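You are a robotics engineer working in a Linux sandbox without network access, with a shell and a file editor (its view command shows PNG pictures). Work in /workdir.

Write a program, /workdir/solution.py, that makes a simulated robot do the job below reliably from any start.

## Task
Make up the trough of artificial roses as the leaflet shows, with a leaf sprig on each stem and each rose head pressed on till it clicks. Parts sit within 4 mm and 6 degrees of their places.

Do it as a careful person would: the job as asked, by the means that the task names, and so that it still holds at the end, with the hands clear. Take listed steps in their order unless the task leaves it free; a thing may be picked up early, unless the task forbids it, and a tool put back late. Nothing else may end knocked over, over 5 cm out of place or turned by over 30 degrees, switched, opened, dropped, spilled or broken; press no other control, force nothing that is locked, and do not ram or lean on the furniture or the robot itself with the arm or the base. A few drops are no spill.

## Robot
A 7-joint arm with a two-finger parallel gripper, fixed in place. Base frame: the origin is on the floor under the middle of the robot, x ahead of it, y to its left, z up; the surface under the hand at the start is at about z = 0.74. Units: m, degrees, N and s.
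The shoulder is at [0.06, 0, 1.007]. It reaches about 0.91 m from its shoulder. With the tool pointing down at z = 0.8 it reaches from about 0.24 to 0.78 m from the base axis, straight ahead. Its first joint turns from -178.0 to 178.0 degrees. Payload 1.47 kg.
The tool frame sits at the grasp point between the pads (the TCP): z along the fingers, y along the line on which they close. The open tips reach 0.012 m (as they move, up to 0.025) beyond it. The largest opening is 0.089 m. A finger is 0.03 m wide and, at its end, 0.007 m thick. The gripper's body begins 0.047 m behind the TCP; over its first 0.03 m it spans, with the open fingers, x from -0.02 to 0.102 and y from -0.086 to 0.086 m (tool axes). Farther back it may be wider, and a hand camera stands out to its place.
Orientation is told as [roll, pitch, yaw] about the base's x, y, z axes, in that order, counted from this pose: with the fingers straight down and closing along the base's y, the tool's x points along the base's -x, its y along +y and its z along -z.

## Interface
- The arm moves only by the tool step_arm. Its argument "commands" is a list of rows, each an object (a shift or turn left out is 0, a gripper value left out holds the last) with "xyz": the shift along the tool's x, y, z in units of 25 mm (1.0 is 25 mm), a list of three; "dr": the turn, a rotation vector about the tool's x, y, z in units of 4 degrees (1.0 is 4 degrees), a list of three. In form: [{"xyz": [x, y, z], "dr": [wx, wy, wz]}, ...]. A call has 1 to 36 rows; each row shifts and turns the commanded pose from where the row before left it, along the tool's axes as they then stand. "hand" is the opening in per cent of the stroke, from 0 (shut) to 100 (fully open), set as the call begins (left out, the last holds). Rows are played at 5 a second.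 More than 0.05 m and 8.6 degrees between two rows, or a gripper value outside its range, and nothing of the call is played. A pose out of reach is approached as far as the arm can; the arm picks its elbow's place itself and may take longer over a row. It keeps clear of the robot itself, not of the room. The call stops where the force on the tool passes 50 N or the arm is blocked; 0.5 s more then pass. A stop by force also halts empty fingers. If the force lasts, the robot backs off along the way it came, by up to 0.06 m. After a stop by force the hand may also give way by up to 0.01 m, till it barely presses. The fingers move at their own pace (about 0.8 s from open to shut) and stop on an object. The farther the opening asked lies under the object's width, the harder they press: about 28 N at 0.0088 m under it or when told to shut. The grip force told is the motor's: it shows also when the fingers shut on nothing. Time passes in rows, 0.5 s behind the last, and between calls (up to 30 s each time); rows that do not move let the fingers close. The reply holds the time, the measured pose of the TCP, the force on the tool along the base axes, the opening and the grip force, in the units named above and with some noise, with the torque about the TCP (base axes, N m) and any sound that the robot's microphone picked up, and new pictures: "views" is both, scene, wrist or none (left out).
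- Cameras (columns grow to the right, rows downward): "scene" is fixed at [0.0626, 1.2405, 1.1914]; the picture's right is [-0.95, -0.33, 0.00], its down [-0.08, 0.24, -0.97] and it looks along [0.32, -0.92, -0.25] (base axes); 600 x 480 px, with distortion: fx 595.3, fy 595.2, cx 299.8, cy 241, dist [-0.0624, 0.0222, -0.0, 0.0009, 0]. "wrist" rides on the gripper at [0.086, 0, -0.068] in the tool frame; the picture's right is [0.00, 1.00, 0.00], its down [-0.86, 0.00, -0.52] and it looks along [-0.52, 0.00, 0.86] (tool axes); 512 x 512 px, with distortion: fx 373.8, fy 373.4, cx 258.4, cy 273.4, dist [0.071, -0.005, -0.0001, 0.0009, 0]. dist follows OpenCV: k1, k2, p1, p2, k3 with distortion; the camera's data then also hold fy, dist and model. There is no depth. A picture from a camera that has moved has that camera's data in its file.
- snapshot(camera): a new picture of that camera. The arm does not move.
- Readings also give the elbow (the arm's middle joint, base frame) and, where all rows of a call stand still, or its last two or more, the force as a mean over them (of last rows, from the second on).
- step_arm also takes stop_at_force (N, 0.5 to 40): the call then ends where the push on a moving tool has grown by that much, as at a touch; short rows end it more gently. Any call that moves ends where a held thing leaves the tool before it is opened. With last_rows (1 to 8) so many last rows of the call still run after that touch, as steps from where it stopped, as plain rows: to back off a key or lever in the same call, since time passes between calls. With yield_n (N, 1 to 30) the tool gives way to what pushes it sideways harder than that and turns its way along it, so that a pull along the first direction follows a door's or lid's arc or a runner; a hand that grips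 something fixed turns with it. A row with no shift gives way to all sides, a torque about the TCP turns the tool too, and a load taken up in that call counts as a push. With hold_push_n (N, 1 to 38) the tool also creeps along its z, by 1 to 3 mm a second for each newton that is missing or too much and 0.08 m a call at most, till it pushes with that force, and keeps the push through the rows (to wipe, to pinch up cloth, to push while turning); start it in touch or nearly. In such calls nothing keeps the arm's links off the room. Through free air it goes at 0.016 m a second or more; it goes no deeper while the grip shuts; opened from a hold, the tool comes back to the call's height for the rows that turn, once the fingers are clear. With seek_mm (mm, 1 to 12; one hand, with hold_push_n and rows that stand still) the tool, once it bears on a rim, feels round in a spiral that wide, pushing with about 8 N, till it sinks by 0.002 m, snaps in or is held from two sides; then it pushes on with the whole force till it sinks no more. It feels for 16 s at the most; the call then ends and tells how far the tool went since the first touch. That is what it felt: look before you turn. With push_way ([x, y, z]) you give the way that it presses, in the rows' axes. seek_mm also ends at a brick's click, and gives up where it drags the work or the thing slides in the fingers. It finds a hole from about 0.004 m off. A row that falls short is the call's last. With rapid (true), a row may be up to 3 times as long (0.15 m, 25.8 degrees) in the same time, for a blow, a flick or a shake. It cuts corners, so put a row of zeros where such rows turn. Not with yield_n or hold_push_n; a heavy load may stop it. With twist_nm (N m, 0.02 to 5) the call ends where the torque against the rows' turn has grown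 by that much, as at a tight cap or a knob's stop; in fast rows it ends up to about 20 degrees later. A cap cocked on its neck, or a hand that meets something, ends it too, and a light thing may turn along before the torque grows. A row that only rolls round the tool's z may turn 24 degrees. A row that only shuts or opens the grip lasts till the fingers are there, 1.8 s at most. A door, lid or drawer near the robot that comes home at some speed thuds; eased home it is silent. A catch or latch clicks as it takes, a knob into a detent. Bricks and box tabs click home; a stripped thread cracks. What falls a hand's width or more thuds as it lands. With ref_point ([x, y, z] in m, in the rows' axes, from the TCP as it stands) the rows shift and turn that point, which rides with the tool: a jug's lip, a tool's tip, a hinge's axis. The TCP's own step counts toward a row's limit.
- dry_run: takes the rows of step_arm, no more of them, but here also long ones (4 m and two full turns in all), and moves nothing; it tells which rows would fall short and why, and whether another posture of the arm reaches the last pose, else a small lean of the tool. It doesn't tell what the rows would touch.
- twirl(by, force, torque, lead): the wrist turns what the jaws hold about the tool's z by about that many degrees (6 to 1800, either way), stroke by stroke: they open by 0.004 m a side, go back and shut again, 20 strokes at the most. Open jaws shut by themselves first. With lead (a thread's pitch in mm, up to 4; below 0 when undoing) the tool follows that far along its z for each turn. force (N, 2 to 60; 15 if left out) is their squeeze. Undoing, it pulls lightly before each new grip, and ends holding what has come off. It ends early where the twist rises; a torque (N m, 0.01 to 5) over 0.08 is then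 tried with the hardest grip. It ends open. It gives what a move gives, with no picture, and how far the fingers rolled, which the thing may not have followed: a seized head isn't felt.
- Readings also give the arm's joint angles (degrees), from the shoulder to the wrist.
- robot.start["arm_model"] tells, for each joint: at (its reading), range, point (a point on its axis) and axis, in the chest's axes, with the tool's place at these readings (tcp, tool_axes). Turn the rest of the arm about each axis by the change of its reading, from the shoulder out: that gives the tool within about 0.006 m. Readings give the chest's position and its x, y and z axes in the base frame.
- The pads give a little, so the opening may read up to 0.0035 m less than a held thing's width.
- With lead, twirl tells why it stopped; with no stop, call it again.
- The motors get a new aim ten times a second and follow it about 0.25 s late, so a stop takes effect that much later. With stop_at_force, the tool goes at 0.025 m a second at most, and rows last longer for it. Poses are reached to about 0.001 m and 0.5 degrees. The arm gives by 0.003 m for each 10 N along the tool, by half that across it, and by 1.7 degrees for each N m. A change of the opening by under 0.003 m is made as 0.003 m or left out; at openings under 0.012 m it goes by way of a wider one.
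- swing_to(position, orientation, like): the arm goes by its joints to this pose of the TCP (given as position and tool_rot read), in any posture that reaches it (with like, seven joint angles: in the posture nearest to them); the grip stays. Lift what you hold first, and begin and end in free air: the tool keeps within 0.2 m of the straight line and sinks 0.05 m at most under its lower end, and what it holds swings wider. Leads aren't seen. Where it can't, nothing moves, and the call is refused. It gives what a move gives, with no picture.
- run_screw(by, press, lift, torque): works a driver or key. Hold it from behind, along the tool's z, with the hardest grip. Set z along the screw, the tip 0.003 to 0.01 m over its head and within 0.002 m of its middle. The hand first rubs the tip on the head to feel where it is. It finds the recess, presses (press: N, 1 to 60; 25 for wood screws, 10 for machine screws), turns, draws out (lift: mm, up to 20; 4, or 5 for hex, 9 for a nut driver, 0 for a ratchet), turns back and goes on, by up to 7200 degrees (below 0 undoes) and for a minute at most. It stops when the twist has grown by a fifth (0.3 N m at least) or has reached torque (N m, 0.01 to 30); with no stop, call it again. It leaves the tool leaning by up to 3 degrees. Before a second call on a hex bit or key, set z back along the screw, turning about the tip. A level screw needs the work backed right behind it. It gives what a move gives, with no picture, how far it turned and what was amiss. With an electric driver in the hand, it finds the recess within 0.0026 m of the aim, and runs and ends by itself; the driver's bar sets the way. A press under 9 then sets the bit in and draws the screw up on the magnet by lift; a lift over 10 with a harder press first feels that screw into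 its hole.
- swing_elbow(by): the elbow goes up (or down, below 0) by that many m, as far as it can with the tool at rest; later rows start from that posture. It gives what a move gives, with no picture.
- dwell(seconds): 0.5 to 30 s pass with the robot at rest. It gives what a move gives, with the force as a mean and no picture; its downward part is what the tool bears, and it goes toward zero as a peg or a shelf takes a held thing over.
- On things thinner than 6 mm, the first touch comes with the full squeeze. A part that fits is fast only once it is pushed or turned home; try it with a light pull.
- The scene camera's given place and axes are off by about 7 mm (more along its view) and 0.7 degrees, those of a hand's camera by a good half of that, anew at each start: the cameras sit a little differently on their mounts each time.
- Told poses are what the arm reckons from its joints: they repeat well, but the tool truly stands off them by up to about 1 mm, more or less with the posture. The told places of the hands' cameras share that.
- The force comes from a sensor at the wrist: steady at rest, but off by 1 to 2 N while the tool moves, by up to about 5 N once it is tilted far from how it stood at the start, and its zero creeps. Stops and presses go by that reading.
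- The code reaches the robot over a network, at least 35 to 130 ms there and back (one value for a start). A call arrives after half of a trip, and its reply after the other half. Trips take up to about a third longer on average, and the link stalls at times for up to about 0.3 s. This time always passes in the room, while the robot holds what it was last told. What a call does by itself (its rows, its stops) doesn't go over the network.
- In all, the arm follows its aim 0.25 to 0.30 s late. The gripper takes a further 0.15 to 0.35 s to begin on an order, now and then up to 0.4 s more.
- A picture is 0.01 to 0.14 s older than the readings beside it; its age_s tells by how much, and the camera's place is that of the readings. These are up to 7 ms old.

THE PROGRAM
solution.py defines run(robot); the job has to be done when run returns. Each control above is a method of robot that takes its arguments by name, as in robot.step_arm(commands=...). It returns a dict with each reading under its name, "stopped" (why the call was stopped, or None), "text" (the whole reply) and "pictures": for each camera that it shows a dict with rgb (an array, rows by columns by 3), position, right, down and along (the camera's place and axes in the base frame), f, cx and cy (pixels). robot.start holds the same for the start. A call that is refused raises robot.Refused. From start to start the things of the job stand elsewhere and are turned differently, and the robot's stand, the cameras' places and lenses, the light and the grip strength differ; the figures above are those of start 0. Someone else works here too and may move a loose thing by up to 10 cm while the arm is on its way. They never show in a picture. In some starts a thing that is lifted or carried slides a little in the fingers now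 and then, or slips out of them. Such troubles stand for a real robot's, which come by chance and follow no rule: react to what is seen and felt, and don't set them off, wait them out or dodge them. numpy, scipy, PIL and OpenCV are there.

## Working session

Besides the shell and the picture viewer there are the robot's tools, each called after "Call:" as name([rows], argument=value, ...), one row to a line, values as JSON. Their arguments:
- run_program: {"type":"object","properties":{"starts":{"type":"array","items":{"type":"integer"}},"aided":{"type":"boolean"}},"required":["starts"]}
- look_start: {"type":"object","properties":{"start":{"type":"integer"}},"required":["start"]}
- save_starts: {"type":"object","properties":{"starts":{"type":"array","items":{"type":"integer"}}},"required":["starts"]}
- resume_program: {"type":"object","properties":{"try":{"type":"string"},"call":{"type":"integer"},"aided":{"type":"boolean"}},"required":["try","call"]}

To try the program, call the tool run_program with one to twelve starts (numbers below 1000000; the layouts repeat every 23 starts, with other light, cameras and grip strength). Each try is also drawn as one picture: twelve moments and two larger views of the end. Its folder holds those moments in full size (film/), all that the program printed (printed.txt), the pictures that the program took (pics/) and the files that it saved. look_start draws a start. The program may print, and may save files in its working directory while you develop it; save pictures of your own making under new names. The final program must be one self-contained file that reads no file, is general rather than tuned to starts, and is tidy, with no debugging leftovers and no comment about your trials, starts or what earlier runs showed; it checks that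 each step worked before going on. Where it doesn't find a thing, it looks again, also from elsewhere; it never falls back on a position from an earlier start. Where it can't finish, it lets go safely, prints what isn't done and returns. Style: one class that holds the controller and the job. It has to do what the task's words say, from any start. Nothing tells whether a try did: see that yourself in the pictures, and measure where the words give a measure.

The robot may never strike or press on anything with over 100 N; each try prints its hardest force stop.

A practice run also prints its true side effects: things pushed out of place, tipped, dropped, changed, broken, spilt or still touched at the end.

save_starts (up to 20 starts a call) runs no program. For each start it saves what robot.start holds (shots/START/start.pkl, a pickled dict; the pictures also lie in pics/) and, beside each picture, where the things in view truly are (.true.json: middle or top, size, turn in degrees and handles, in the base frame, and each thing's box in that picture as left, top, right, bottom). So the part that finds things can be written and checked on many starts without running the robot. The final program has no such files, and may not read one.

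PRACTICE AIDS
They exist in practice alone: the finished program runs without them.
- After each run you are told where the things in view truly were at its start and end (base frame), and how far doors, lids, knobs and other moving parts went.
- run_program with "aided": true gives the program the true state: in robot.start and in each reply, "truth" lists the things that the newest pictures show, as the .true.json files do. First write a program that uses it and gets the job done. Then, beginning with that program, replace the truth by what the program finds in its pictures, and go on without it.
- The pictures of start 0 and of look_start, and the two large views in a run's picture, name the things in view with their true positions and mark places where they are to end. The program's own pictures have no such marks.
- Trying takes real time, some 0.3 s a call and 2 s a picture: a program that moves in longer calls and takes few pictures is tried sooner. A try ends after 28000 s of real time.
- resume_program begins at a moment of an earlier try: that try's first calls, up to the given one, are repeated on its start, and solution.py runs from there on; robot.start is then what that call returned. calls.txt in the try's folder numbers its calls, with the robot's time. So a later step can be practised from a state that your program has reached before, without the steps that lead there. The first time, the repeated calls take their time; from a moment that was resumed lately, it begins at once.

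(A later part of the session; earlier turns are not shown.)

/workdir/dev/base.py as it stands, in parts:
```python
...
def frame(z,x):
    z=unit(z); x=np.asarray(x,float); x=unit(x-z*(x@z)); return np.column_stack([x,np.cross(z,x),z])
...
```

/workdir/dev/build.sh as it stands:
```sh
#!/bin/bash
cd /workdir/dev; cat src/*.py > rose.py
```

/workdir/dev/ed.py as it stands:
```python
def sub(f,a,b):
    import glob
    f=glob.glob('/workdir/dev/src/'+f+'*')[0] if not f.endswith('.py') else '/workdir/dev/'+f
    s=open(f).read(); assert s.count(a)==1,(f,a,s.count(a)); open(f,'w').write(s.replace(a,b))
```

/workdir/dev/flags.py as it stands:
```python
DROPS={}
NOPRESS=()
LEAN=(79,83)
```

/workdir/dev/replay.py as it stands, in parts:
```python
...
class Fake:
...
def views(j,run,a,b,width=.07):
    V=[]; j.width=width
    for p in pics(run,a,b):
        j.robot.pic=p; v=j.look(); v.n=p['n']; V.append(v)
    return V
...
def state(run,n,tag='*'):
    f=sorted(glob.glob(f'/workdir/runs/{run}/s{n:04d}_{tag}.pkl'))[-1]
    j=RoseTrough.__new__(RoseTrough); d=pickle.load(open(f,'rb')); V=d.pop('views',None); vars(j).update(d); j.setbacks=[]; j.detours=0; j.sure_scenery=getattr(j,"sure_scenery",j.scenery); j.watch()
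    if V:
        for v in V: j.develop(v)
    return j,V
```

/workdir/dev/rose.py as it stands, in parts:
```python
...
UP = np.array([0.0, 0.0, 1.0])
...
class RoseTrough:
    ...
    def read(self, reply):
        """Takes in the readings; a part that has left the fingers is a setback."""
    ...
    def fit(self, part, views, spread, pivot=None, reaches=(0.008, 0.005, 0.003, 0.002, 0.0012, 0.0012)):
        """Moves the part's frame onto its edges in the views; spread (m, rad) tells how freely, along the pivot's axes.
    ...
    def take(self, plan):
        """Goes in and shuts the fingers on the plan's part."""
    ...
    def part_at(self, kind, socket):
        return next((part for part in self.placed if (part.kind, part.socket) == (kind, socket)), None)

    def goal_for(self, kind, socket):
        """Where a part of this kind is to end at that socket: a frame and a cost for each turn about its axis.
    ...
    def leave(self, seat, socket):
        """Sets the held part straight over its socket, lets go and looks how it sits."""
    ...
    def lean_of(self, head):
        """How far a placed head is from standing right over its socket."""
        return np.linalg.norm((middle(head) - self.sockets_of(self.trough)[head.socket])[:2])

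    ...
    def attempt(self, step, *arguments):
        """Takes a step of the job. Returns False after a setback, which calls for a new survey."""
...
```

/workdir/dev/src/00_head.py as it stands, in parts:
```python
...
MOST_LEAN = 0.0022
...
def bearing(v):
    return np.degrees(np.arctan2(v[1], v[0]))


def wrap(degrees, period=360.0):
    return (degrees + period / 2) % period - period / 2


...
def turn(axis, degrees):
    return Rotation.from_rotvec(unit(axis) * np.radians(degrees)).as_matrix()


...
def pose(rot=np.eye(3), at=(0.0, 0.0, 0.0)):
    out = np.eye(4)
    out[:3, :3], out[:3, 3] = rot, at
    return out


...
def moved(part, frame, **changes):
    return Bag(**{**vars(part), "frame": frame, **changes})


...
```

```bash
cd /workdir/dev; cat > t_rev.py <<'E'
import sys,re,glob
from replay import *
def last_review(run):
    L=open(f'/workdir/runs/{run}/log.txt').read().split('\n')
    a=[int(l.split()[0]) for l in L if 'REVIEW' in l][-1]; b=int(L[-2].split()[0])
    n=int(os.path.basename(sorted(glob.glob(f'/workdir/runs/{run}/s*_choose.pkl'))[-1])[1:5])
    j,_=state(run,n,'choose'); j.robot=Fake(None); j.held=None
    return j,views(j,run,a,b,.054)
for run in sys.argv[1:]:
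    j,V=last_review(run); print(run,len(V))
    for p in j.placed:
        if p.kind!='sprig': continue
        out=[]
        for yaw in range(0,180,20):
            s=moved(p,p.frame@pose(turn(UP,yaw))); b=j.fit(s,V,(0.003,0.003,0.005,0.03,0.03,0.15))
            out.append('%.2f/%3.0f'%(b,wrap(bearing(s.frame[:3,0])-bearing(j.trough[:3,1]),180)))
        print(' ',p.socket,' '.join(out))
E
timeout 500 python3 t_rev.py 028_start83 028_start79 028_start75 027_start64 2>&1 | tail -30
```

```text
028_start83 7
  0 0.28/  7 0.61/ 47 0.61/ 47 0.61/ 47 0.23/ 80 0.23/-73 0.22/-68 0.21/-30 0.24/-18
  4 0.22/ 11 0.23/ 15 0.50/ 71 0.63/ 71 0.64/ 71 0.27/-79 0.23/-62 0.20/-38 0.20/ -9
  1 0.11/  7 0.11/ 14 0.64/ 59 0.64/ 59 0.64/ 59 0.15/-77 0.15/-60 0.15/-39 0.12/-15
  3 0.19/  5 0.21/ 16 0.57/ 62 0.56/ 62 0.57/ 62 0.23/-74 0.24/-69 0.21/-55 0.18/-23
  2 0.26/  8 0.33/ 37 0.69/ 64 0.70/ 64 0.69/ 64 0.29/-77 0.27/-71 0.26/-36 0.26/-32
028_start79 7
  0 0.21/ -0 0.21/ 19 0.25/ 37 0.68/-90 0.67/-90 0.68/-90 0.68/-90 0.27/-50 0.23/-20
  4 0.64/  2 0.64/  2 0.26/ 40 0.22/ 49 0.22/ 83 0.25/-87 0.20/-66 0.24/-29 0.65/  2
  1 0.25/ 12 0.24/ 18 0.27/ 37 0.27/ 65 0.27/ 85 0.25/-81 0.64/-32 0.64/-32 0.64/-32
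  3 0.27/ -0 0.26/ 24 0.23/ 36 0.23/ 68 0.24/ 76 0.32/-52 0.74/-41 0.74/-41 0.73/-41
  2 0.83/ -8 0.83/ -8 0.26/ 45 0.25/ 60 0.27/ 75 0.26/-69 0.29/-52 0.30/-42 0.84/ -8
028_start75 7
  0 0.67/  2 0.68/  2 0.23/ 49 0.22/ 54 0.23/ 90 0.22/-89 0.27/-45 0.26/-38 0.67/  2
  4 0.49/  1 0.49/  1 0.19/ 51 0.20/ 57 0.16/ 80 0.19/-71 0.19/-59 0.18/-39 0.53/  1
  1 0.62/ -1 0.62/ -0 0.21/ 47 0.20/ 50 0.18/ 89 0.20/-81 0.20/-78 0.21/-36 0.62/ -1
  3 0.53/  1 0.52/  1 0.21/ 46 0.23/ 48 0.18/-85 0.19/-83 0.19/-80 0.13/-41 0.53/  1
  2 0.78/ -2 0.78/ -2 0.24/ 29 0.22/ 64 0.21/ 80 0.25/-74 0.26/-68 0.24/-51 0.76/ -2
027_start64 7
  0 0.77/  0 0.77/  0 0.28/ 36 0.26/ 44 0.23/ 80 0.22/-81 0.24/-59 0.27/-38 0.77/  0
  4 0.74/ -3 0.74/ -3 0.34/ 45 0.34/ 47 0.26/ 77 0.32/-80 0.27/-70 0.33/-28 0.75/ -3
  1 0.65/ -1 0.65/ -1 0.28/ 36 0.25/ 60 0.25/ 83 0.26/ 89 0.25/-60 0.27/-34 0.64/ -1
  3 0.70/ -1 0.71/ -1 0.28/ 37 0.23/ 61 0.30/ 88 0.28/-75 0.27/-60 0.34/-40 0.71/ -1
  2 0.84/ -1 0.84/ -1 0.36/ 25 0.29/ 69 0.29/ 75 0.29/-63 0.29/-61 0.31/-36 0.84/ -1
```

```bash
cd /workdir/dev; python3 - <<'E'
from ed import sub
sub('80','''        """Sets a placed part's pose from the views, if they show it."""
        seen = moved(part, part.frame)
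        seen.borne = self.fit(seen, views, (0.003, 0.003, 0.005, 0.03, 0.03, 0.15))
        if seen.borne > 0.45:
            part.frame, part.borne = seen.frame, seen.borne
        return seen.borne > 0.45
''','''        """Sets a placed part's pose from the views, if they show it. A sprig may have turned on its stem."""
        for yaw in range(0, 180, 30 if part.kind == "sprig" else 180):
            seen = moved(part, part.frame @ pose(turn(UP, yaw)))
            seen.borne = self.fit(seen, views, (0.003, 0.003, 0.005, 0.03, 0.03, 0.15))
            if seen.borne > 0.45:
                part.frame, part.borne = seen.frame, seen.borne
                return True
        return False
''')
sub('80','''        """Takes hold of a rose that leans in its socket, by its head, and sets it upright."""
        head, goal = self.part_at("head", socket), self.goal_for("head", socket)
        goal.rise = 0.0
''','''        """Takes hold of a rose that leans in its socket, by its head, and sets it upright without turning it."""
        head, goal = self.part_at("head", socket), self.goal_for("head", socket)
        goal.frames, goal.rise = head.frame[None], 0.0
''')
sub('80','''            self.take(plan)
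            self.leave(goal.frames[0], socket)
''','''            self.take(plan)
            self.leave(self.tool @ self.held.frame, socket)
''')
E
./build.sh; sed -i 's/^LEAN=.*/LEAN=(80,81,82)/' flags.py; grep -n -A32 'def place_costs' src/70_plan.py | cut -d- -f2-; grep -n -A36 'def plan(' src/70_plan.py | cut -d- -f2-
```

```text
177:    def place_costs(self, part, grip, goal):
        tools = goal.frames @ grip
        back, rise = -STANDOFF * tools[:, :3, 2], UP * goal.rise
        cost, q = self.judge(tools, [rise / 2, rise, back / 2, back], OPENINGS[part.kind])
        apt_to_pivot = part.kind == "head" and goal.stem is not None and angle(grip[:3, 2], -UP) > 80
        return cost + goal.costs + 18 * apt_to_pivot, q

    def ease_of(self, part):
        """The least cost of picking the part up where it lies."""
        best = np.inf
        for cost, grip in self.grips(part):
            if cost >= best:
                break
            best = min(best, cost + self.pick_costs(part, spun(np.eye(4)) @ grip)[0].min())
        return best

    def plan(self, part, goal):
        """The best grip for taking the part from where it lies to the goal, or None; setbacks make it vary."""
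        spins = spun(np.eye(4))
        best = Bag(cost=np.inf)
        for cost, grip in self.grips(part):
            if cost >= best.cost:
                break
            picks, q = self.pick_costs(part, spins @ grip)
            picks += self.random.uniform(0, len(self.setbacks), len(picks))
            if part.kind == "sprig":
                picks += 1.5 * np.abs(spins[:, 1, 0])
            self.watch(part, goal.stem)
            for k in np.argsort(picks)[:None if part.kind == "sprig" else 1]:
                if cost + picks[k] < best.cost:
                    turned = spins[k] @ grip if part.kind == "sprig" else grip
                    total = cost + picks[k] + self.place_costs(part, turned, goal)[0].min()
                    if total < best.cost:
193:    def plan(self, part, goal):
        """The best grip for taking the part from where it lies to the goal, or None; setbacks make it vary."""
        spins = spun(np.eye(4))
        best = Bag(cost=np.inf)
        for cost, grip in self.grips(part):
            if cost >= best.cost:
                break
            picks, q = self.pick_costs(part, spins @ grip)
            picks += self.random.uniform(0, len(self.setbacks), len(picks))
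            if part.kind == "sprig":
                picks += 1.5 * np.abs(spins[:, 1, 0])
            self.watch(part, goal.stem)
            for k in np.argsort(picks)[:None if part.kind == "sprig" else 1]:
                if cost + picks[k] < best.cost:
                    turned = spins[k] @ grip if part.kind == "sprig" else grip
                    total = cost + picks[k] + self.place_costs(part, turned, goal)[0].min()
                    if total < best.cost:
                        best = Bag(cost=total, part=part, goal=goal, grip=spins[k] @ grip, q=q[k])
        return best if np.isfinite(best.cost) else None
```

```bash
cd /workdir/dev; python3 - <<'E'
from ed import sub
sub('80','''        goal.frames, goal.rise = head.frame[None], 0.0
''','''        goal.rise = 0.0
''')
E
./build.sh; python3 -c "import rose; print('ok')"
```

```text
ok
```

Call:
run_program(starts=[80,81,82], aided=true)

```text
start 80: the program ran to its end; ended at 1062 s after 880 calls; force stops 0; side effects: none; picture: runs/029_start80/film.png
truly, at the start (base frame, m): white flower trough middle [0.433, 0.377, 0.777], turned -45.0 degrees; short stem middle [0.227, 0.487, 0.814], turned -45.0 degrees; leaf sprig middle [0.407, 0.151, 0.75], turned 92.0 degrees; medium stem middle [0.27, 0.529, 0.826], turned -45.0 degrees; leaf sprig middle [0.608, 0.121, 0.751], turned 144.0 degrees; long stem middle [0.355, 0.614, 0.839], turned -45.0 degrees; leaf sprig middle [0.496, 0.187, 0.751], turned 143.0 degrees; medium stem middle [0.312, 0.572, 0.826], turned -45.0 degrees; leaf sprig middle [0.645, 0.263, 0.764], turned -46.0 degrees; short stem middle [0.182, 0.444, 0.813], turned -45.0 degrees; leaf sprig middle [0.368, 0.286, 0.75], turned -79.0 degrees;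 white rose head middle [0.38, 0.704, 0.762], turned -1.0 degrees; pink rose head middle [0.231, 0.305, 0.762], turned -95.0 degrees; purple rose head middle [0.226, 0.409, 0.762], turned 44.0 degrees; pink rose head middle [0.489, 0.545, 0.762], turned 111.0 degrees; white rose head middle [0.2, 0.591, 0.776], turned 117.0 degrees
truly, at the end (base frame, m): white flower trough middle [0.433, 0.377, 0.777], turned -45.0 degrees; short stem middle [0.532, 0.278, 0.841], turned -90.0 degrees; leaf sprig middle [0.532, 0.277, 0.861], turned 44.0 degrees; medium stem middle [0.482, 0.327, 0.854], turned -75.0 degrees; leaf sprig middle [0.335, 0.476, 0.861], turned -136.0 degrees; long stem middle [0.432, 0.377, 0.866], turned -76.0 degrees; leaf sprig middle [0.482, 0.327, 0.886], turned -135.0 degrees; medium stem middle [0.384, 0.427, 0.854], turned -60.0 degrees; leaf sprig middle [0.432, 0.377, 0.911], turned 45.0 degrees; short stem middle [0.334, 0.476, 0.841], turned -59.0 degrees; leaf sprig middle [0.384, 0.426, 0.886], turned -136.0 degrees; white rose head middle [0.532, 0.278, 0.919], turned -32.0 degrees; pink rose head middle [0.384, 0.427, 0.944], turned -95.0 degrees; purple rose head middle [0.433, 0.377, 0.969], turned 14.0 degrees; pink rose head middle [0.483, 0.327, 0.944], turned 96.0 degrees; white rose head middle [0.335, 0.476, 0.919], turned 101.0 degrees
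the trough is made up

start 81: the program ran to its end; ended at 962 s after 884 calls; force stops 0; side effects: none; picture: runs/029_start81/film.png
truly, at the start (base frame, m): white flower trough middle [0.274, 0.508, 0.777], turned -45.0 degrees; short stem middle [0.131, 0.657, 0.814], turned -46.0 degrees; leaf sprig middle [0.254, 0.364, 0.75], turned 108.0 degrees; medium stem middle [0.175, 0.698, 0.826], turned -46.0 degrees; leaf sprig middle [0.353, 0.213, 0.751], turned 38.0 degrees; long stem middle [0.262, 0.781, 0.839], turned -46.0 degrees; leaf sprig middle [0.107, 0.366, 0.75], turned -63.0 degrees; medium stem middle [0.218, 0.739, 0.826], turned -46.0 degrees; leaf sprig middle [0.485, 0.3, 0.754], turned 125.0 degrees; short stem middle [0.086, 0.615, 0.813], turned -46.0 degrees; leaf sprig middle [0.418, 0.508, 0.75], turned 44.0 degrees; white rose head middle [0.262, 0.687, 0.762], turned -141.0 degrees; pink rose head middle [0.079, 0.461, 0.762], turned -176.0 degrees; purple rose head middle [0.148, 0.424, 0.762], turned -109.0 degrees; pink rose head middle [0.104, 0.786, 0.762], turned -138.0 degrees; white rose head middle [-0.016, 0.676, 0.776], turned 169.0 degrees
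truly, at the end (base frame, m): white flower trough middle [0.274, 0.508, 0.777], turned -45.0 degrees; short stem middle [0.373, 0.409, 0.841], turned -77.0 degrees; leaf sprig middle [0.324, 0.457, 0.886], turned 46.0 degrees; medium stem middle [0.225, 0.557, 0.854], turned -46.0 degrees; leaf sprig middle [0.274, 0.507, 0.911], turned 46.0 degrees; long stem middle [0.274, 0.507, 0.866], turned -46.0 degrees; leaf sprig middle [0.373, 0.409, 0.861], turned -135.0 degrees; medium stem middle [0.325, 0.457, 0.854], turned -60.0 degrees; leaf sprig middle [0.226, 0.558, 0.886], turned -134.0 degrees; short stem middle [0.176, 0.607, 0.841], turned -61.0 degrees; leaf sprig middle [0.176, 0.606, 0.861], turned 46.0 degrees; white rose head middle [0.373, 0.409, 0.919], turned -156.0 degrees; pink rose head middle [0.226, 0.557, 0.944], turned 169.0 degrees; purple rose head middle [0.275, 0.507, 0.969], turned -123.0 degrees; pink rose head middle [0.326, 0.456, 0.944], turned -167.0 degrees; white rose head middle [0.176, 0.607, 0.919], turned 154.0 degrees
the trough is made up

start 82: the program ran to its end; ended at 975 s after 884 calls; force stops 0; side effects: none; picture: runs/029_start82/film.png
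truly, at the start (base frame, m): white flower trough middle [0.349, 0.458, 0.777], turned 155.0 degrees; short stem middle [0.156, 0.558, 0.814], turned -45.0 degrees; leaf sprig middle [0.511, 0.127, 0.75], turned -118.0 degrees; medium stem middle [0.199, 0.6, 0.826], turned -45.0 degrees; leaf sprig middle [0.356, 0.203, 0.75], turned -53.0 degrees; long stem middle [0.284, 0.685, 0.839], turned -45.0 degrees; leaf sprig middle [0.61, 0.381, 0.764], turned 107.0 degrees; medium stem middle [0.241, 0.643, 0.826], turned -45.0 degrees; leaf sprig middle [0.273, 0.308, 0.75], turned -29.0 degrees; short stem middle [0.112, 0.515, 0.813], turned -45.0 degrees; leaf sprig middle [0.556, 0.249, 0.752], turned -136.0 degrees; white rose head middle [0.382, 0.629, 0.762], turned -26.0 degrees; pink rose head middle [0.045, 0.609, 0.762], turned -165.0 degrees; purple rose head middle [0.13, 0.657, 0.776], turned 29.0 degrees; pink rose head middle [0.27, 0.791, 0.776], turned 20.0 degrees; white rose head middle [0.179, 0.722, 0.776], turned 20.0 degrees
truly, at the end (base frame, m): white flower trough middle [0.349, 0.458, 0.777], turned 155.0 degrees; short stem middle [0.221, 0.517, 0.841], turned -55.0 degrees; leaf sprig middle [0.221, 0.517, 0.861], turned -116.0 degrees; medium stem middle [0.285, 0.488, 0.854], turned -56.0 degrees; leaf sprig middle [0.285, 0.488, 0.886], turned 63.0 degrees; long stem middle [0.349, 0.458, 0.866], turned -48.0 degrees; leaf sprig middle [0.349, 0.458, 0.911], turned 65.0 degrees; medium stem middle [0.412, 0.428, 0.854], turned -69.0 degrees; leaf sprig middle [0.475, 0.398, 0.861], turned -115.0 degrees; short stem middle [0.476, 0.399, 0.841], turned -84.0 degrees; leaf sprig middle [0.413, 0.428, 0.886], turned -116.0 degrees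; white rose head middle [0.222, 0.517, 0.919], turned -13.0 degrees; pink rose head middle [0.285, 0.488, 0.944], turned 155.0 degrees; purple rose head middle [0.349, 0.458, 0.969], turned 4.0 degrees; pink rose head middle [0.413, 0.428, 0.944], turned 11.0 degrees; white rose head middle [0.476, 0.398, 0.919], turned -19.0 degrees
the trough is made up
```

```bash
cd /workdir/dev; for s in 80 81 82; do echo == $s; awk '/REVIEW/{f=1} f' ../runs/029_start$s/log.txt | grep -E 'CHECK.*head|STRAIGHT|FINAL|PRINT' | awk '/STRAIGHT/{printf "%s %s -> ",$4,$5; s=1; next} s==1{print; s=0} /FINAL/{print}' | cut -c1-130; done; grep -h FINAL ../runs/02[678]_start*/log.txt | cut -d' ' -f3- | cut -c1-120
```

```text
== 80
0 0.4 -> 773 951s CHECK True white head 0 b0.84 off [-1.1 0.8 2.1] err[0.1 0.3 2.2] tilt0.4/0 
4 0.9 -> 797 978s CHECK True white head 4 b0.88 off [1.3 -0.1 1.6] err[0.9 -1.0 1.6] tilt0.4/0 
1 0.2 -> 821 1002s CHECK True pink head 1 b0.97 off [-0.0 0.9 1.7] err[0.4 0.3 1.8] tilt0.7/0 
3 1.1 -> 844 1025s CHECK True pink head 3 b0.96 off [1.0 0.5 1.6] err[1.7 -0.9 1.7] tilt0.5/0 
2 0.7 -> 867 1049s CHECK True purple head 2 b0.97 off [0.5 0.1 1.8] err[0.7 -0.2 1.9] tilt0.5/0 
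880 1062s FINAL stem[1.0, 0.5, 0.0, 0.0] sprig[1.0, 0.0, 0.0, 1.0] head[1.0, 0.0, 0.0, 0.0]
== 81
0 0.4 -> 777 852s CHECK True white head 0 b0.80 off [-0.5 0.5 1.8] err[0.1 1.8 1.8] tilt0.5/0 
4 0.1 -> 801 876s CHECK True white head 4 b0.86 off [0.5 0.6 1.9] err[-0.1 2.3 1.9] tilt0.6/0 
1 2.6 -> 825 900s CHECK True pink head 1 b0.98 off [-0.9 -0.4 2.2] err[0.7 1.8 2.2] tilt0.4/1 
3 0.1 -> 848 924s CHECK True pink head 3 b0.96 off [3.3 -0.3 1.5] err[-0.2 1.0 1.4] tilt0.2/1 
2 0.4 -> 871 948s CHECK True purple head 2 b0.97 off [0.6 0.5 2.1] err[-0.1 2.0 2.1] tilt0.3/0 
884 962s FINAL stem[2.1, 0.5, 1.0, 0.0] sprig[1.6, 0.0, 1.0, 1.0] head[3.5, 0.0, 1.0, 0.0]
== 82
0 0.6 -> 777 868s CHECK True white head 0 b0.80 off [-0.9 0.4 1.4] err[-0.1 1.1 0.6] tilt0.5/0 
4 0.8 -> 801 894s CHECK True white head 4 b0.92 off [1.0 1.1 2.0] err[1.5 1.3 1.1] tilt0.5/0 
1 0.7 -> 825 918s CHECK True pink head 1 b0.96 off [-0.8 1.0 2.2] err[0.5 1.0 1.3] tilt0.3/0 
3 0.6 -> 848 940s CHECK True pink head 3 b0.95 off [0.6 0.6 1.5] err[1.5 0.9 0.6] tilt0.4/0 
2 0.8 -> 871 961s CHECK True purple head 2 b0.99 off [-0.1 1.0 1.2] err[0.6 1.0 0.4] tilt0.5/0 
884 974s FINAL stem[1.1, 0.5, 0.0, 0.0] sprig[1.2, 0.0, 0.0, 2.0] head[0.8, 0.0, 0.0, 0.0]
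FINAL stem[1.5, 0.5, 0.0, 0.0] sprig[1.5, 0.0, 0.0, 2.0] head[28.4, 113.0, 180.0, 0.0]
FINAL stem[1.2, 0.5, 0.0, 0.0] sprig[1.6, 0.0, 0.0, 1.0] head[1.2, 0.0, 0.0, 0.0]
FINAL stem[1.3, 0.5, 1.0, 0.0] sprig[1.3, 0.0, 1.0, 1.0] head[2.3, 0.0, 1.0, 0.0]
FINAL stem[0.8, 0.5, 1.0, 0.0] sprig[2.1, 0.0, 1.0, 2.0] head[2.1, 0.0, 1.0, 0.0]
FINAL stem[1.6, 0.5, 1.0, 0.0] sprig[2.6, 0.0, 1.0, 1.0] head[3.5, 0.0, 1.0, 0.0]
FINAL stem[1.0, 0.5, 0.0, 0.0] sprig[1.4, 0.0, 0.0, 2.0] head[1.0, 0.0, 0.0, 0.0]
FINAL stem[1.0, 0.5, 0.0, 0.0] sprig[1.4, 0.0, 0.0, 1.0] head[1.0, 0.0, 0.0, 0.0]
FINAL stem[1.4, 0.5, 0.0, 0.0] sprig[2.3, 0.0, 0.0, 1.0] head[1.4, 0.0, 0.0, 0.0]
FINAL stem[0.9, 0.5, 0.0, 0.0] sprig[1.3, 0.0, 0.0, 1.0] head[1.1, 0.0, 0.0, 0.0]
FINAL stem[1.2, 0.5, 1.0, 0.0] sprig[1.8, 0.0, 1.0, 3.0] head[1.8, 0.0, 1.0, 0.0]
FINAL stem[1.0, 0.5, 0.0, 0.0] sprig[1.6, 0.0, 0.0, 1.0] head[1.0, 0.0, 0.0, 0.0]
FINAL stem[1.0, 0.5, 0.0, 0.0] sprig[1.6, 0.0, 0.0, 2.0] head[1.0, 0.0, 0.0, 0.0]
FINAL stem[1.7, 0.5, 1.0, 0.0] sprig[3.0, 0.0, 1.0, 89.0] head[3.7, 0.0, 1.0, 0.0]
FINAL stem[1.2, 0.5, 1.0, 0.0] sprig[1.2, 0.0, 1.0, 71.0] head[2.2, 0.0, 1.0, 0.0]
```

```bash
cd /workdir/dev; python3 - <<'E'
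from ed import sub
sub('80','''        reviewed = self.attempt(self.review)
        heads = [part for part in self.placed if part.kind == "head" and part.socket in self.fastened]
        leaning = [head.socket for head in heads if self.lean_of(head) > MOST_LEAN]
        for socket in leaning:
            self.attempt(self.straighten, socket)
        if leaning or not reviewed:
            self.attempt(self.review)
''','''        for last in (False, False, True):
            reviewed = self.attempt(self.review)
            heads = [part for part in self.placed if part.kind == "head" and part.socket in self.fastened]
            leaning = [head.socket for head in heads if self.lean_of(head) > MOST_LEAN]
            if last or (reviewed and not leaning):
                return
            for socket in leaning:
                self.attempt(self.straighten, socket)
''')
E
./build.sh; sed -i 's/^LEAN=.*/LEAN=()/' flags.py; cat src/00_head.py src/10_arm.py src/20_move.py src/30_cam.py
```

```text
"""Makes up the trough of artificial roses: stems, then leaf sprigs, then rose heads."""
from collections import Counter
from types import SimpleNamespace as Bag

import cv2
import numpy as np
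from scipy import ndimage, optimize, spatial
from scipy.sparse import csgraph
from scipy.spatial.transform import Rotation

UP = np.array([0.0, 0.0, 1.0])
TOOL_DOWN = np.diag([-1.0, 1.0, -1.0])
TABLE = 0.74
UNSEEN_TOP = 1.02
STROKE = 0.089
FOAM = 0.811
RIM = 0.814
TROUGH_HALF = np.array([0.1675, 0.04])
PITCH = 0.07
RING = 0.008
LEAFLET = {"stem": ("short", "medium", "long", "medium", "short"), "sprig": ("leaf",) * 5,
           "head": ("white", "pink", "purple", "pink", "white")}
NEXT = {"stem": "sprig", "sprig": "head", "head": None}
STEM_LENGTHS = {"short": 0.135, "medium": 0.16, "long": 0.185}
COLLAR = 0.058
SOCKET_FLOOR = 0.774
STAND_FLOOR, STAND_TOP = 0.746, 0.768
LYING = 64
WIDTHS = {"stem": 0.0059, "sprig": 0.014, "head": 0.041}
OPENINGS = {"stem": 0.02, "sprig": 0.025, "head": 0.054}
DEPTHS = {"stem": FOAM - SOCKET_FLOOR, "sprig": COLLAR, "head": 0.012}
# For a held part: how freely it is fitted (m, rad), and along which of these six it may have slid how far.
SLIDES = {"stem": ((0.0012, 0.0003, 0.0005, 0.003, 0.03, 0.001), 4, np.arange(-0.45, 0.46, 0.06)),
          "sprig": ((0.0003, 0.0003, 0.002, 0.003, 0.03, 0.1), 5, (-0.25, 0.25)),
          "head": ((0.0012, 0.0003, 0.003, 0.003, 0.02, 0.001), 2, (-0.008, 0.008))}
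# To feel for a hole: the stride along the pads, how much less the search spreads across them, and the height over the
# seat under which the part has gone in.
SEARCHES = {"stem": (0.0018, 2.4, 0.022), "sprig": (0.0018, 1.4, 0.012), "head": (0.0024, 1.9, 0.0085)}
SURVEYS = ((range(-60, 61, 15), (0.48, 0.58, 0.68)), (range(-58, 60, 13), (0.41, 0.52, 0.63, 0.74)))
WIDEST_BEARING = 112
FIRM_PUSH = 26
MOST_LEAN = 0.0022
STANDOFF = 0.06
HOVER = 0.022
CARD_WIDTH, CARD_HEIGHT, CARD_LEAN = 0.42, 0.305, 60


def unit(v):
    v = np.asarray(v, float)
    return v / np.maximum(np.linalg.norm(v, axis=-1, keepdims=True), 1e-12)


def level(degrees):
    """The level unit vector with this bearing."""
    a = np.radians(degrees)
    return np.array([np.cos(a), np.sin(a), 0.0])


def bearing(v):
    return np.degrees(np.arctan2(v[1], v[0]))


def wrap(degrees, period=360.0):
    return (degrees + period / 2) % period - period / 2


def angle(a, b):
    return np.degrees(np.arccos(np.clip(unit(a) @ unit(b), -1, 1)))


def turn(axis, degrees):
    return Rotation.from_rotvec(unit(axis) * np.radians(degrees)).as_matrix()


def axes(z, x=None):
    """The rotation with this z whose x lies as near to the given x as it can."""
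    z = unit(z)
    x = np.eye(3)[np.argmin(np.abs(z))] if x is None else np.asarray(x, float)
    x = unit(x - z * (x @ z))
    return np.column_stack([x, np.cross(z, x), z])


def pose(rot=np.eye(3), at=(0.0, 0.0, 0.0)):
    out = np.eye(4)
    out[:3, :3], out[:3, 3] = rot, at
    return out


def shifted(frame, by):
    return pose(frame[:3, :3], frame[:3, 3] + by)


def drawn_back(tool, by=STANDOFF):
    return shifted(tool, -by * tool[:3, 2])


def nudged(frame, twist):
    """The frame shifted and turned (a rotation vector) along its own axes."""
    return frame @ pose(Rotation.from_rotvec(twist[3:6]).as_matrix(), twist[:3])


def inverse(frame):
    return pose(frame[:3, :3].T, -frame[:3, :3].T @ frame[:3, 3])


def apply(frame, points):
    return np.asarray(points, float) @ frame[:3, :3].T + frame[:3, 3]


def apply_all(frames, point):
    return frames[:, :3, :3] @ point + frames[:, :3, 3]


def gap(a, b):
    """The distance (m) and the angle (degrees) between two frames."""
    cosine = (np.trace(a[:3, :3].T @ b[:3, :3]) - 1) / 2
    return np.linalg.norm(a[:3, 3] - b[:3, 3]), np.degrees(np.arccos(np.clip(cosine, -1, 1)))


def between(a, b, count):
    """Frames along the straight way from a to b, without a."""
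    vector = Rotation.from_matrix(a[:3, :3].T @ b[:3, :3]).as_rotvec()
    return [pose(a[:3, :3] @ Rotation.from_rotvec(vector * t).as_matrix(), a[:3, 3] + t * (b[:3, 3] - a[:3, 3]))
            for t in np.arange(1, count + 1) / count]


def spun(frame, step=15):
    """The frame turned once round its own z, in such steps."""
    return np.array([frame @ pose(turn(UP, a)) for a in range(0, 360, step)])


def lathe(*profile):
    """Points on the rings (radius, height) of a turned shape."""
    ring = np.array([level(a) for a in range(0, 360, 15)])
    return np.vstack([radius * ring + height * UP for radius, height in profile])


def new_part(kind, variant, frame, floor=TABLE, borne=0.0):
    """A part with its convex pieces (what it looks like) and its balls (the room it takes), from its foot up."""
    if kind == "stem":
        length = STEM_LENGTHS[variant]
        collar = length - COLLAR
        pieces = [("plant", lathe((0.002, 0), (0.0029, 0.002), (0.0029, length - 0.002), (0.002, length))),
                  ("plant", lathe((0.003, collar - 0.005), (0.0052, collar - 0.001), (0.0052, collar)))]
        balls = [(0, 0, z, 0.004) for z in np.linspace(0.004, length - 0.004, 24)]
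    elif kind == "sprig":
        length = 0.02
        leaf = np.array([(0.007, 0.002, 0.005), (0.0095, 0.0068, 0.0065), (0.014, 0.0105, 0.008),
                         (0.021, 0.012, 0.0098), (0.028, 0.0105, 0.0103), (0.035, 0.0065, 0.0098),
                         (0.043, 0.0, 0.0087)])
        leaf = np.vstack([leaf, leaf * [1, -1, 1]])
        pieces = [("plant", lathe((0.0055, 0), (0.0069, 0.0015), (0.0069, length))), ("plant", leaf),
                  ("plant", leaf * [-1, 1, 1]), ("bore", lathe((0.0037, 0))), ("bore", lathe((0.0037, length)))]
        balls = [(0, 0, 0.007, 0.008), (0, 0, 0.013, 0.008)] + [
            (side * x, y, 0.009, 0.006) for side in (-1, 1)
            for x, y in ((0.016, 0.006), (0.016, -0.006), (0.027, 0.005), (0.027, -0.005), (0.037, 0))]
    else:
        length = 0.044
        pieces = [("plant", lathe((0.0053, 0), (0.0053, 0.009))), ("plant", lathe((0.0053, 0.009), (0.009, 0.0163))),
                  ("pale" if variant == "white" else "petal",
                   lathe((0.009, 0.0152), (0.0153, 0.0192), (0.0184, 0.024), (0.0204, 0.031), (0.0214, 0.038),
                         (0.02, 0.0415), (0.014, 0.044)))]
        balls = [(0, 0, 0.006, 0.007), (0, 0, 0.026, 0.018)]
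        balls += [(*(0.01 * level(a))[:2], 0.033, 0.012) for a in range(0, 360, 60)]
    return Bag(kind=kind, variant=variant, name=f"{variant} {kind}", length=length, pieces=pieces,
               balls=np.array(balls), frame=frame, floor=floor, borne=borne, socket=None)


def moved(part, frame, **changes):
    return Bag(**{**vars(part), "frame": frame, **changes})


def middle(part):
    return apply(part.frame, UP * part.length * (0.7 if part.kind == "head" else 0.5))


class RoseTrough:
    """The robot's controller, its eyes and the job."""

    def __init__(self, robot):
        self.robot = robot
        model, chest = robot.start["arm_model"], np.array(robot.start["chest position"])
        self.model_angles = np.array(model["at"])
        self.model_points = np.array(model["point"]) + chest
        self.model_axes = unit(model["axis"])
        tool_axes = Rotation.from_matrix(np.array(model["tool_axes"]).T).as_matrix()
        self.model_tool = pose(tool_axes, np.array(model["tcp"]) + chest)
        self.limits = np.array(model["range"])
        self.shoulder = self.model_points[0]
        self.trough, self.table, self.held, self.examined, self.clicked = None, None, None, None, False
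        self.read(robot.start)
        self.aim = self.tool
        self.mount = inverse(self.tool) @ self.told_camera(robot.start["pictures"]["wrist"])
        self.camera_error = np.eye(4)
        self.balance = np.ones(3, np.float32)
        self.random = np.random.default_rng(0)
        self.loose, self.placed, self.fastened = [], [], set()
        self.scenery = self.sure_scenery = -9 * UP[None]
        self.ground = UNSEEN_TOP
        self.stale, self.surveys, self.setbacks, self.detours = True, 0, [], 0
        self.way_out, self.opening = None, self.width
        self.watch()

    # ---------------------------------------------------------------- the arm's model

    def chain(self, q):
        """The joints' points and axes and the tool's frame for each row of joint angles."""
        delta = np.radians(np.atleast_2d(q) - self.model_angles)
        count = len(delta)
        rot, at = np.tile(np.eye(3), (count, 1, 1)), np.zeros((count, 3))
        points, directions = np.empty((count, 7, 3)), np.empty((count, 7, 3))
        for j, (axis, point) in enumerate(zip(self.model_axes, self.model_points)):
            points[:, j], directions[:, j] = rot @ point + at, rot @ axis
            skew = np.cross(np.eye(3), axis)
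            step = (np.eye(3) + np.sin(delta[:, j])[:, None, None] * skew
                    + (1 - np.cos(delta[:, j]))[:, None, None] * (skew @ skew))
            rot = rot @ step
            at = points[:, j] - rot @ point
        tools = np.tile(np.eye(4), (count, 1, 1))
        tools[:, :3, :3], tools[:, :3, 3] = rot @ self.model_tool[:3, :3], rot @ self.model_tool[:3, 3] + at
        return points, directions, tools

    def solve(self, targets, seed=None):
        """Joint angles, elbow up, for each target, and whether they reach it well within the joints' ranges."""
        targets = np.reshape(targets, (-1, 4, 4))
        if seed is None:
            wrist = targets[:, :3, 3] - 0.25 * targets[:, :3, 2] - self.shoulder
            q = np.tile([0.0, 10.0, 0.0, 100.0, 0.0, 60.0, 0.0], (len(targets), 1))
            q[:, 0] = np.degrees(np.arctan2(wrist[:, 1], wrist[:, 0]))
            own = np.swapaxes(self.chain(q)[2][:, :3, :3], 1, 2) @ targets[:, :3, :3]
            q[:, 6] = np.degrees(np.arctan2(own[:, 1, 0] - own[:, 0, 1], own[:, 0, 0] + own[:, 1, 1]))
        else:
            q = np.array(np.broadcast_to(seed, (len(targets), 7)), float)
        free = [0, 1, 3, 4, 5, 6]
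        busy, miss = np.arange(len(q)), np.ones(len(q))
        for _ in range(40):
            points, directions, tools = self.chain(q[busy])
            goal = targets[busy]
            spin = Rotation.from_matrix(goal[:, :3, :3] @ np.swapaxes(tools[:, :3, :3], 1, 2)).as_rotvec()
            error = np.hstack([goal[:, :3, 3] - tools[:, :3, 3], 0.3 * spin])
            miss[busy] = np.linalg.norm(error, axis=1)
            sweeps = np.cross(directions, tools[:, None, :3, 3] - points)
            jacobian = np.concatenate([sweeps, 0.3 * directions], 2)[:, free]
            normal = jacobian @ np.swapaxes(jacobian, 1, 2) + (1e-5 + 0.02 * miss[busy])[:, None, None] * np.eye(6)
            step = np.degrees(np.linalg.solve(normal, jacobian @ error[..., None])[..., 0])
            q[busy[:, None], free] += step / np.maximum(1, np.abs(step).max(1, keepdims=True) / 25)
            q[:, 3] = np.maximum(q[:, 3], 20.0)
            busy = busy[miss[busy] > 1e-4]
            if not len(busy):
                break
        if seed is None:
            q[:, 6] = wrap(q[:, 6])
        inside = np.all((q > self.limits[:, 0] + 5) & (q < self.limits[:, 1] - 5), axis=1)
        return q, (miss < 3e-4) & inside & (q[:, 3] > 26)

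    # ---------------------------------------------------------------- moving

    def read(self, reply):
        """Takes in the readings; a part that has left the fingers is a setback."""
        rot = Rotation.from_euler("xyz", reply["tool_rot"], degrees=True).as_matrix() @ TOOL_DOWN
        self.tool = pose(rot, reply["position"])
        self.q = np.array(reply["joint angles"], float)
        self.width = reply["grip_width"]
        self.force = np.array(reply["wrist_force"])
        self.clicked = self.clicked or any(word in reply["text"].partition("heard")[2] for word in ("snap", "click"))
        stopped = reply["stopped"]
        if stopped:
            self.aim = self.tool
        if self.held and ("left the tool" in (stopped or "") or self.width < 0.3 * WIDTHS[self.held.kind]):
            name, self.held = self.held.name, None
            raise RuntimeError(f"the {name} slipped out of the fingers")
        return stopped

    def play(self, frames, **options):
        """Sends the tool through these frames, in rows no longer than allowed. Returns why it stopped, or None."""
        frames = [frame for a, b in zip([self.aim, *frames], frames)
                  for frame in between(a, b, int(np.max(np.divide(gap(a, b), (0.045, 8)))) + 1)]
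        for first in range(0, len(frames), 36):
            rows = []
            for frame in frames[first:first + 36]:
                step = inverse(self.aim) @ frame
                spin = np.degrees(Rotation.from_matrix(step[:3, :3]).as_rotvec())
                rows.append({"xyz": (step[:3, 3] / 0.025).tolist(), "dr": (spin / 4).tolist()})
                self.aim = frame
            stopped = self.read(self.robot.step_arm(commands=rows, **options))
            if stopped:
                return stopped
        return None

    def go(self, frames, **options):
        """Plays frames that nothing should stop."""
        stopped = self.play(frames, **options)
        if stopped:
            raise RuntimeError(stopped)

    def line(self, target, pace=0.025, **options):
        distance, degrees = gap(self.aim, target)
        self.go(between(self.aim, target, int(max(distance / pace, degrees / 7)) + 1), **options)

    def settle(self, target):
        """Goes straight to the target and takes out what the arm falls short of it."""
        self.line(target, 0.015)
        if gap(self.tool, target)[0] > 0.0004:
            self.go([shifted(self.aim, target[:3, 3] - self.tool[:3, 3])])

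    def trace(self, a, b):
        """Leads the tool, row by row, along the way it takes between these joint angles."""
        tools = self.chain(np.linspace(a, b, 30))[2]
        length, degrees = np.sum([gap(*pair) for pair in zip(tools, tools[1:])], 0)
        self.go(list(self.chain(np.linspace(a, b, int(max(length / 0.025, degrees / 7)) + 2)[1:])[2]))

    def swing(self, a, b):
        """Goes by the joints from the one posture to the other, or else by rows."""
        target = self.chain(b)[2][0]
        rpy = Rotation.from_matrix(target[:3, :3] @ TOOL_DOWN).as_euler("xyz", degrees=True)
        try:
            reply = self.robot.swing_to(position=target[:3, 3].tolist(), orientation=rpy.tolist(), like=b.tolist())
        except self.robot.Refused:
            self.trace(a, b)
            return
        self.aim = target
        if self.read(reply):
            raise RuntimeError(reply["stopped"])

    def grip(self, width):
        self.opening = width or self.opening
        self.play([self.aim], hand=float(np.clip(100 * width / STROKE, 0, 100)))

    # ---------------------------------------------------------------- pictures

    @staticmethod
    def told_camera(picture):
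        rot = Rotation.from_matrix(np.column_stack([picture["right"], picture["down"], picture["along"]]))
        return pose(rot.as_matrix(), picture["position"])

    def view_of(self, picture):
        """The picture with its camera, and with maps of its brightness and of the job's colours."""
        fx, fy = picture["f"], picture.get("fy", picture["f"])
        lens = np.array([[fx, 0, picture["cx"]], [0, fy, picture["cy"]], [0, 0, 1.0]])
        told = self.told_camera(picture)
        return self.develop(Bag(rgb=np.asarray(picture["rgb"]), told=told, frame=told, lens=lens,
                                dist=np.array(picture.get("dist", np.zeros(5)), float)))

    def develop(self, view):
        red, green, blue = np.moveaxis(np.log(cv2.GaussianBlur(view.rgb * self.balance, (0, 0), 0.7) + 6), 2, 0)
        ramp = lambda x, low, high: np.clip((x - low) / (high - low), 0, 1)
        plant = ramp(green - red + (green - blue) / 2, 0.19, 0.32) * ramp(green - blue, 0.14, 0.28)
        petal = ramp(red - green, 0.15, 0.4) * ramp(blue - green, 0.0, 0.12)
        maps = {"plant": plant, "petal": petal, "pale": (1 - plant) * (1 - petal), "grey": view.rgb.mean(2) / 255,
                "olive": ramp(green - blue, 0.04, 0.14) * ramp(green - red, -0.1, -0.03),
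                "wood": ramp(red - green, 0.07, 0.13) * ramp(green - blue, 0.12, 0.2)}
        vars(view).update({name: np.uint8(255 * values + 0.5) for name, values in maps.items()})
        return view

    @staticmethod
    def lookup(image, uv):
        """The image's values, from 0 to 1, at these pixels."""
        return cv2.remap(image, uv, None, cv2.INTER_LINEAR, borderMode=cv2.BORDER_REPLICATE) / np.float32(255)

    def look(self):
        """A view of the room from the wrist; its in_hand is the same picture in the tool's frame, for the held part."""
        view = self.view_of(self.robot.snapshot(camera="wrist")["pictures"]["wrist"])
        view.frame = view.told @ self.camera_error
        in_hand = moved(view, self.mount @ self.camera_error, free=np.zeros(view.grey.shape, np.uint8))
        in_hand.free[4:-2, 2:-2] = 1
        for outline in self.finger_outlines(self.width):
            self.blank(in_hand, outline, 1)
        view.free, view.in_hand = in_hand.free.copy(), in_hand
        for _, points in self.held.pieces if self.held else ():
            points = apply(self.held.frame, points)
            if apply(inverse(in_hand.frame), points)[:, 2].min() > 0.01:
                self.blank(view, apply(self.tool, points), 13)
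        return view

    def blank(self, view, points, rim):
        """Marks the patch of the picture that these points span, with a rim (pixels), as hidden."""
        hull = cv2.convexHull(self.pixels(view, points).astype(np.int32))
        cv2.fillConvexPoly(view.free, hull, 0)
        cv2.polylines(view.free, [hull], True, 0, rim)

    @staticmethod
    def knuckle(width):
        """The y and z of a finger's outer pivot."""
        y = width / 2 + 0.026
        return y, np.sqrt(0.055 ** 2 - (y - 0.035) ** 2) - 0.0909

    def finger_outlines(self, width, slack=0.002):
        y, z = self.knuckle(width)
        profile = ((width / 2 - slack, z + 0.061 + slack), (width / 2 + 0.008 + slack, z + 0.061 + slack),
                   (width / 2 + 0.018 + slack, z + 0.035), (width / 2 - slack, z - 0.01), (y + 0.025, z - 0.01))
        return [[(x, side * a, b) for x in (-0.015 - slack, 0.015 + slack) for a, b in profile] for side in (-1, 1)]

    def set_balance(self, views):
        """Takes the colour cast out, so that the table is grey."""
        pixels = np.vstack([view.rgb[40:330:6, ::6].reshape(-1, 3) for view in views]).astype(np.float32) + 1
        tints = np.log(pixels / pixels[:, 1:2])
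        tint = np.median(tints, 0)
        for width in (0.1, 0.05, 0.03):
            tint = tints[np.abs(tints - tint).max(1) < width].mean(0)
        self.balance = np.exp(tint.mean() - tint).astype(np.float32)
        for view in views:
            self.develop(view)

    @staticmethod
    def pixels(view, points):
        local = (np.asarray(points, float) - view.frame[:3, 3]) @ view.frame[:3, :3]
        depth = np.maximum(local[..., 2], 1e-3)
        x, y = np.clip(local[..., 0] / depth, -2, 2), np.clip(local[..., 1] / depth, -2, 2)
        k1, k2, p1, p2, k3 = view.dist
        r2 = x * x + y * y
        bend = 1 + r2 * (k1 + r2 * (k2 + r2 * k3))
        u = x * bend + 2 * p1 * x * y + p2 * (r2 + 2 * x * x)
        v = y * bend + p1 * (r2 + 2 * y * y) + 2 * p2 * x * y
        return np.stack([view.lens[0, 0] * u + view.lens[0, 2], view.lens[1, 1] * v + view.lens[1, 2]], -1)

    @staticmethod
    def rays(view, pixels):
        flat = cv2.undistortPoints(np.array(pixels, float).reshape(-1, 1, 2), view.lens, view.dist).reshape(-1, 2)
        return unit(np.c_[flat, np.ones(len(flat))] @ view.frame[:3, :3].T).reshape(np.shape(pixels)[:-1] + (3,))

    def on_level(self, view, pixels, height):
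        """Where these pixels' rays meet the level plane at that height."""
        rays, eye = self.rays(view, pixels), view.frame[:3, 3]
        return eye + rays * ((height - eye[2]) / np.minimum(rays[..., 2:], -1e-6))

    def eye_pose(self, eye, target, top):
        """The tool's frame that puts the camera at eye, aimed at target, with the picture's top toward top."""
        along = unit(target - eye)
        return pose(axes(along, np.cross(along, top)), eye) @ inverse(self.mount)
```

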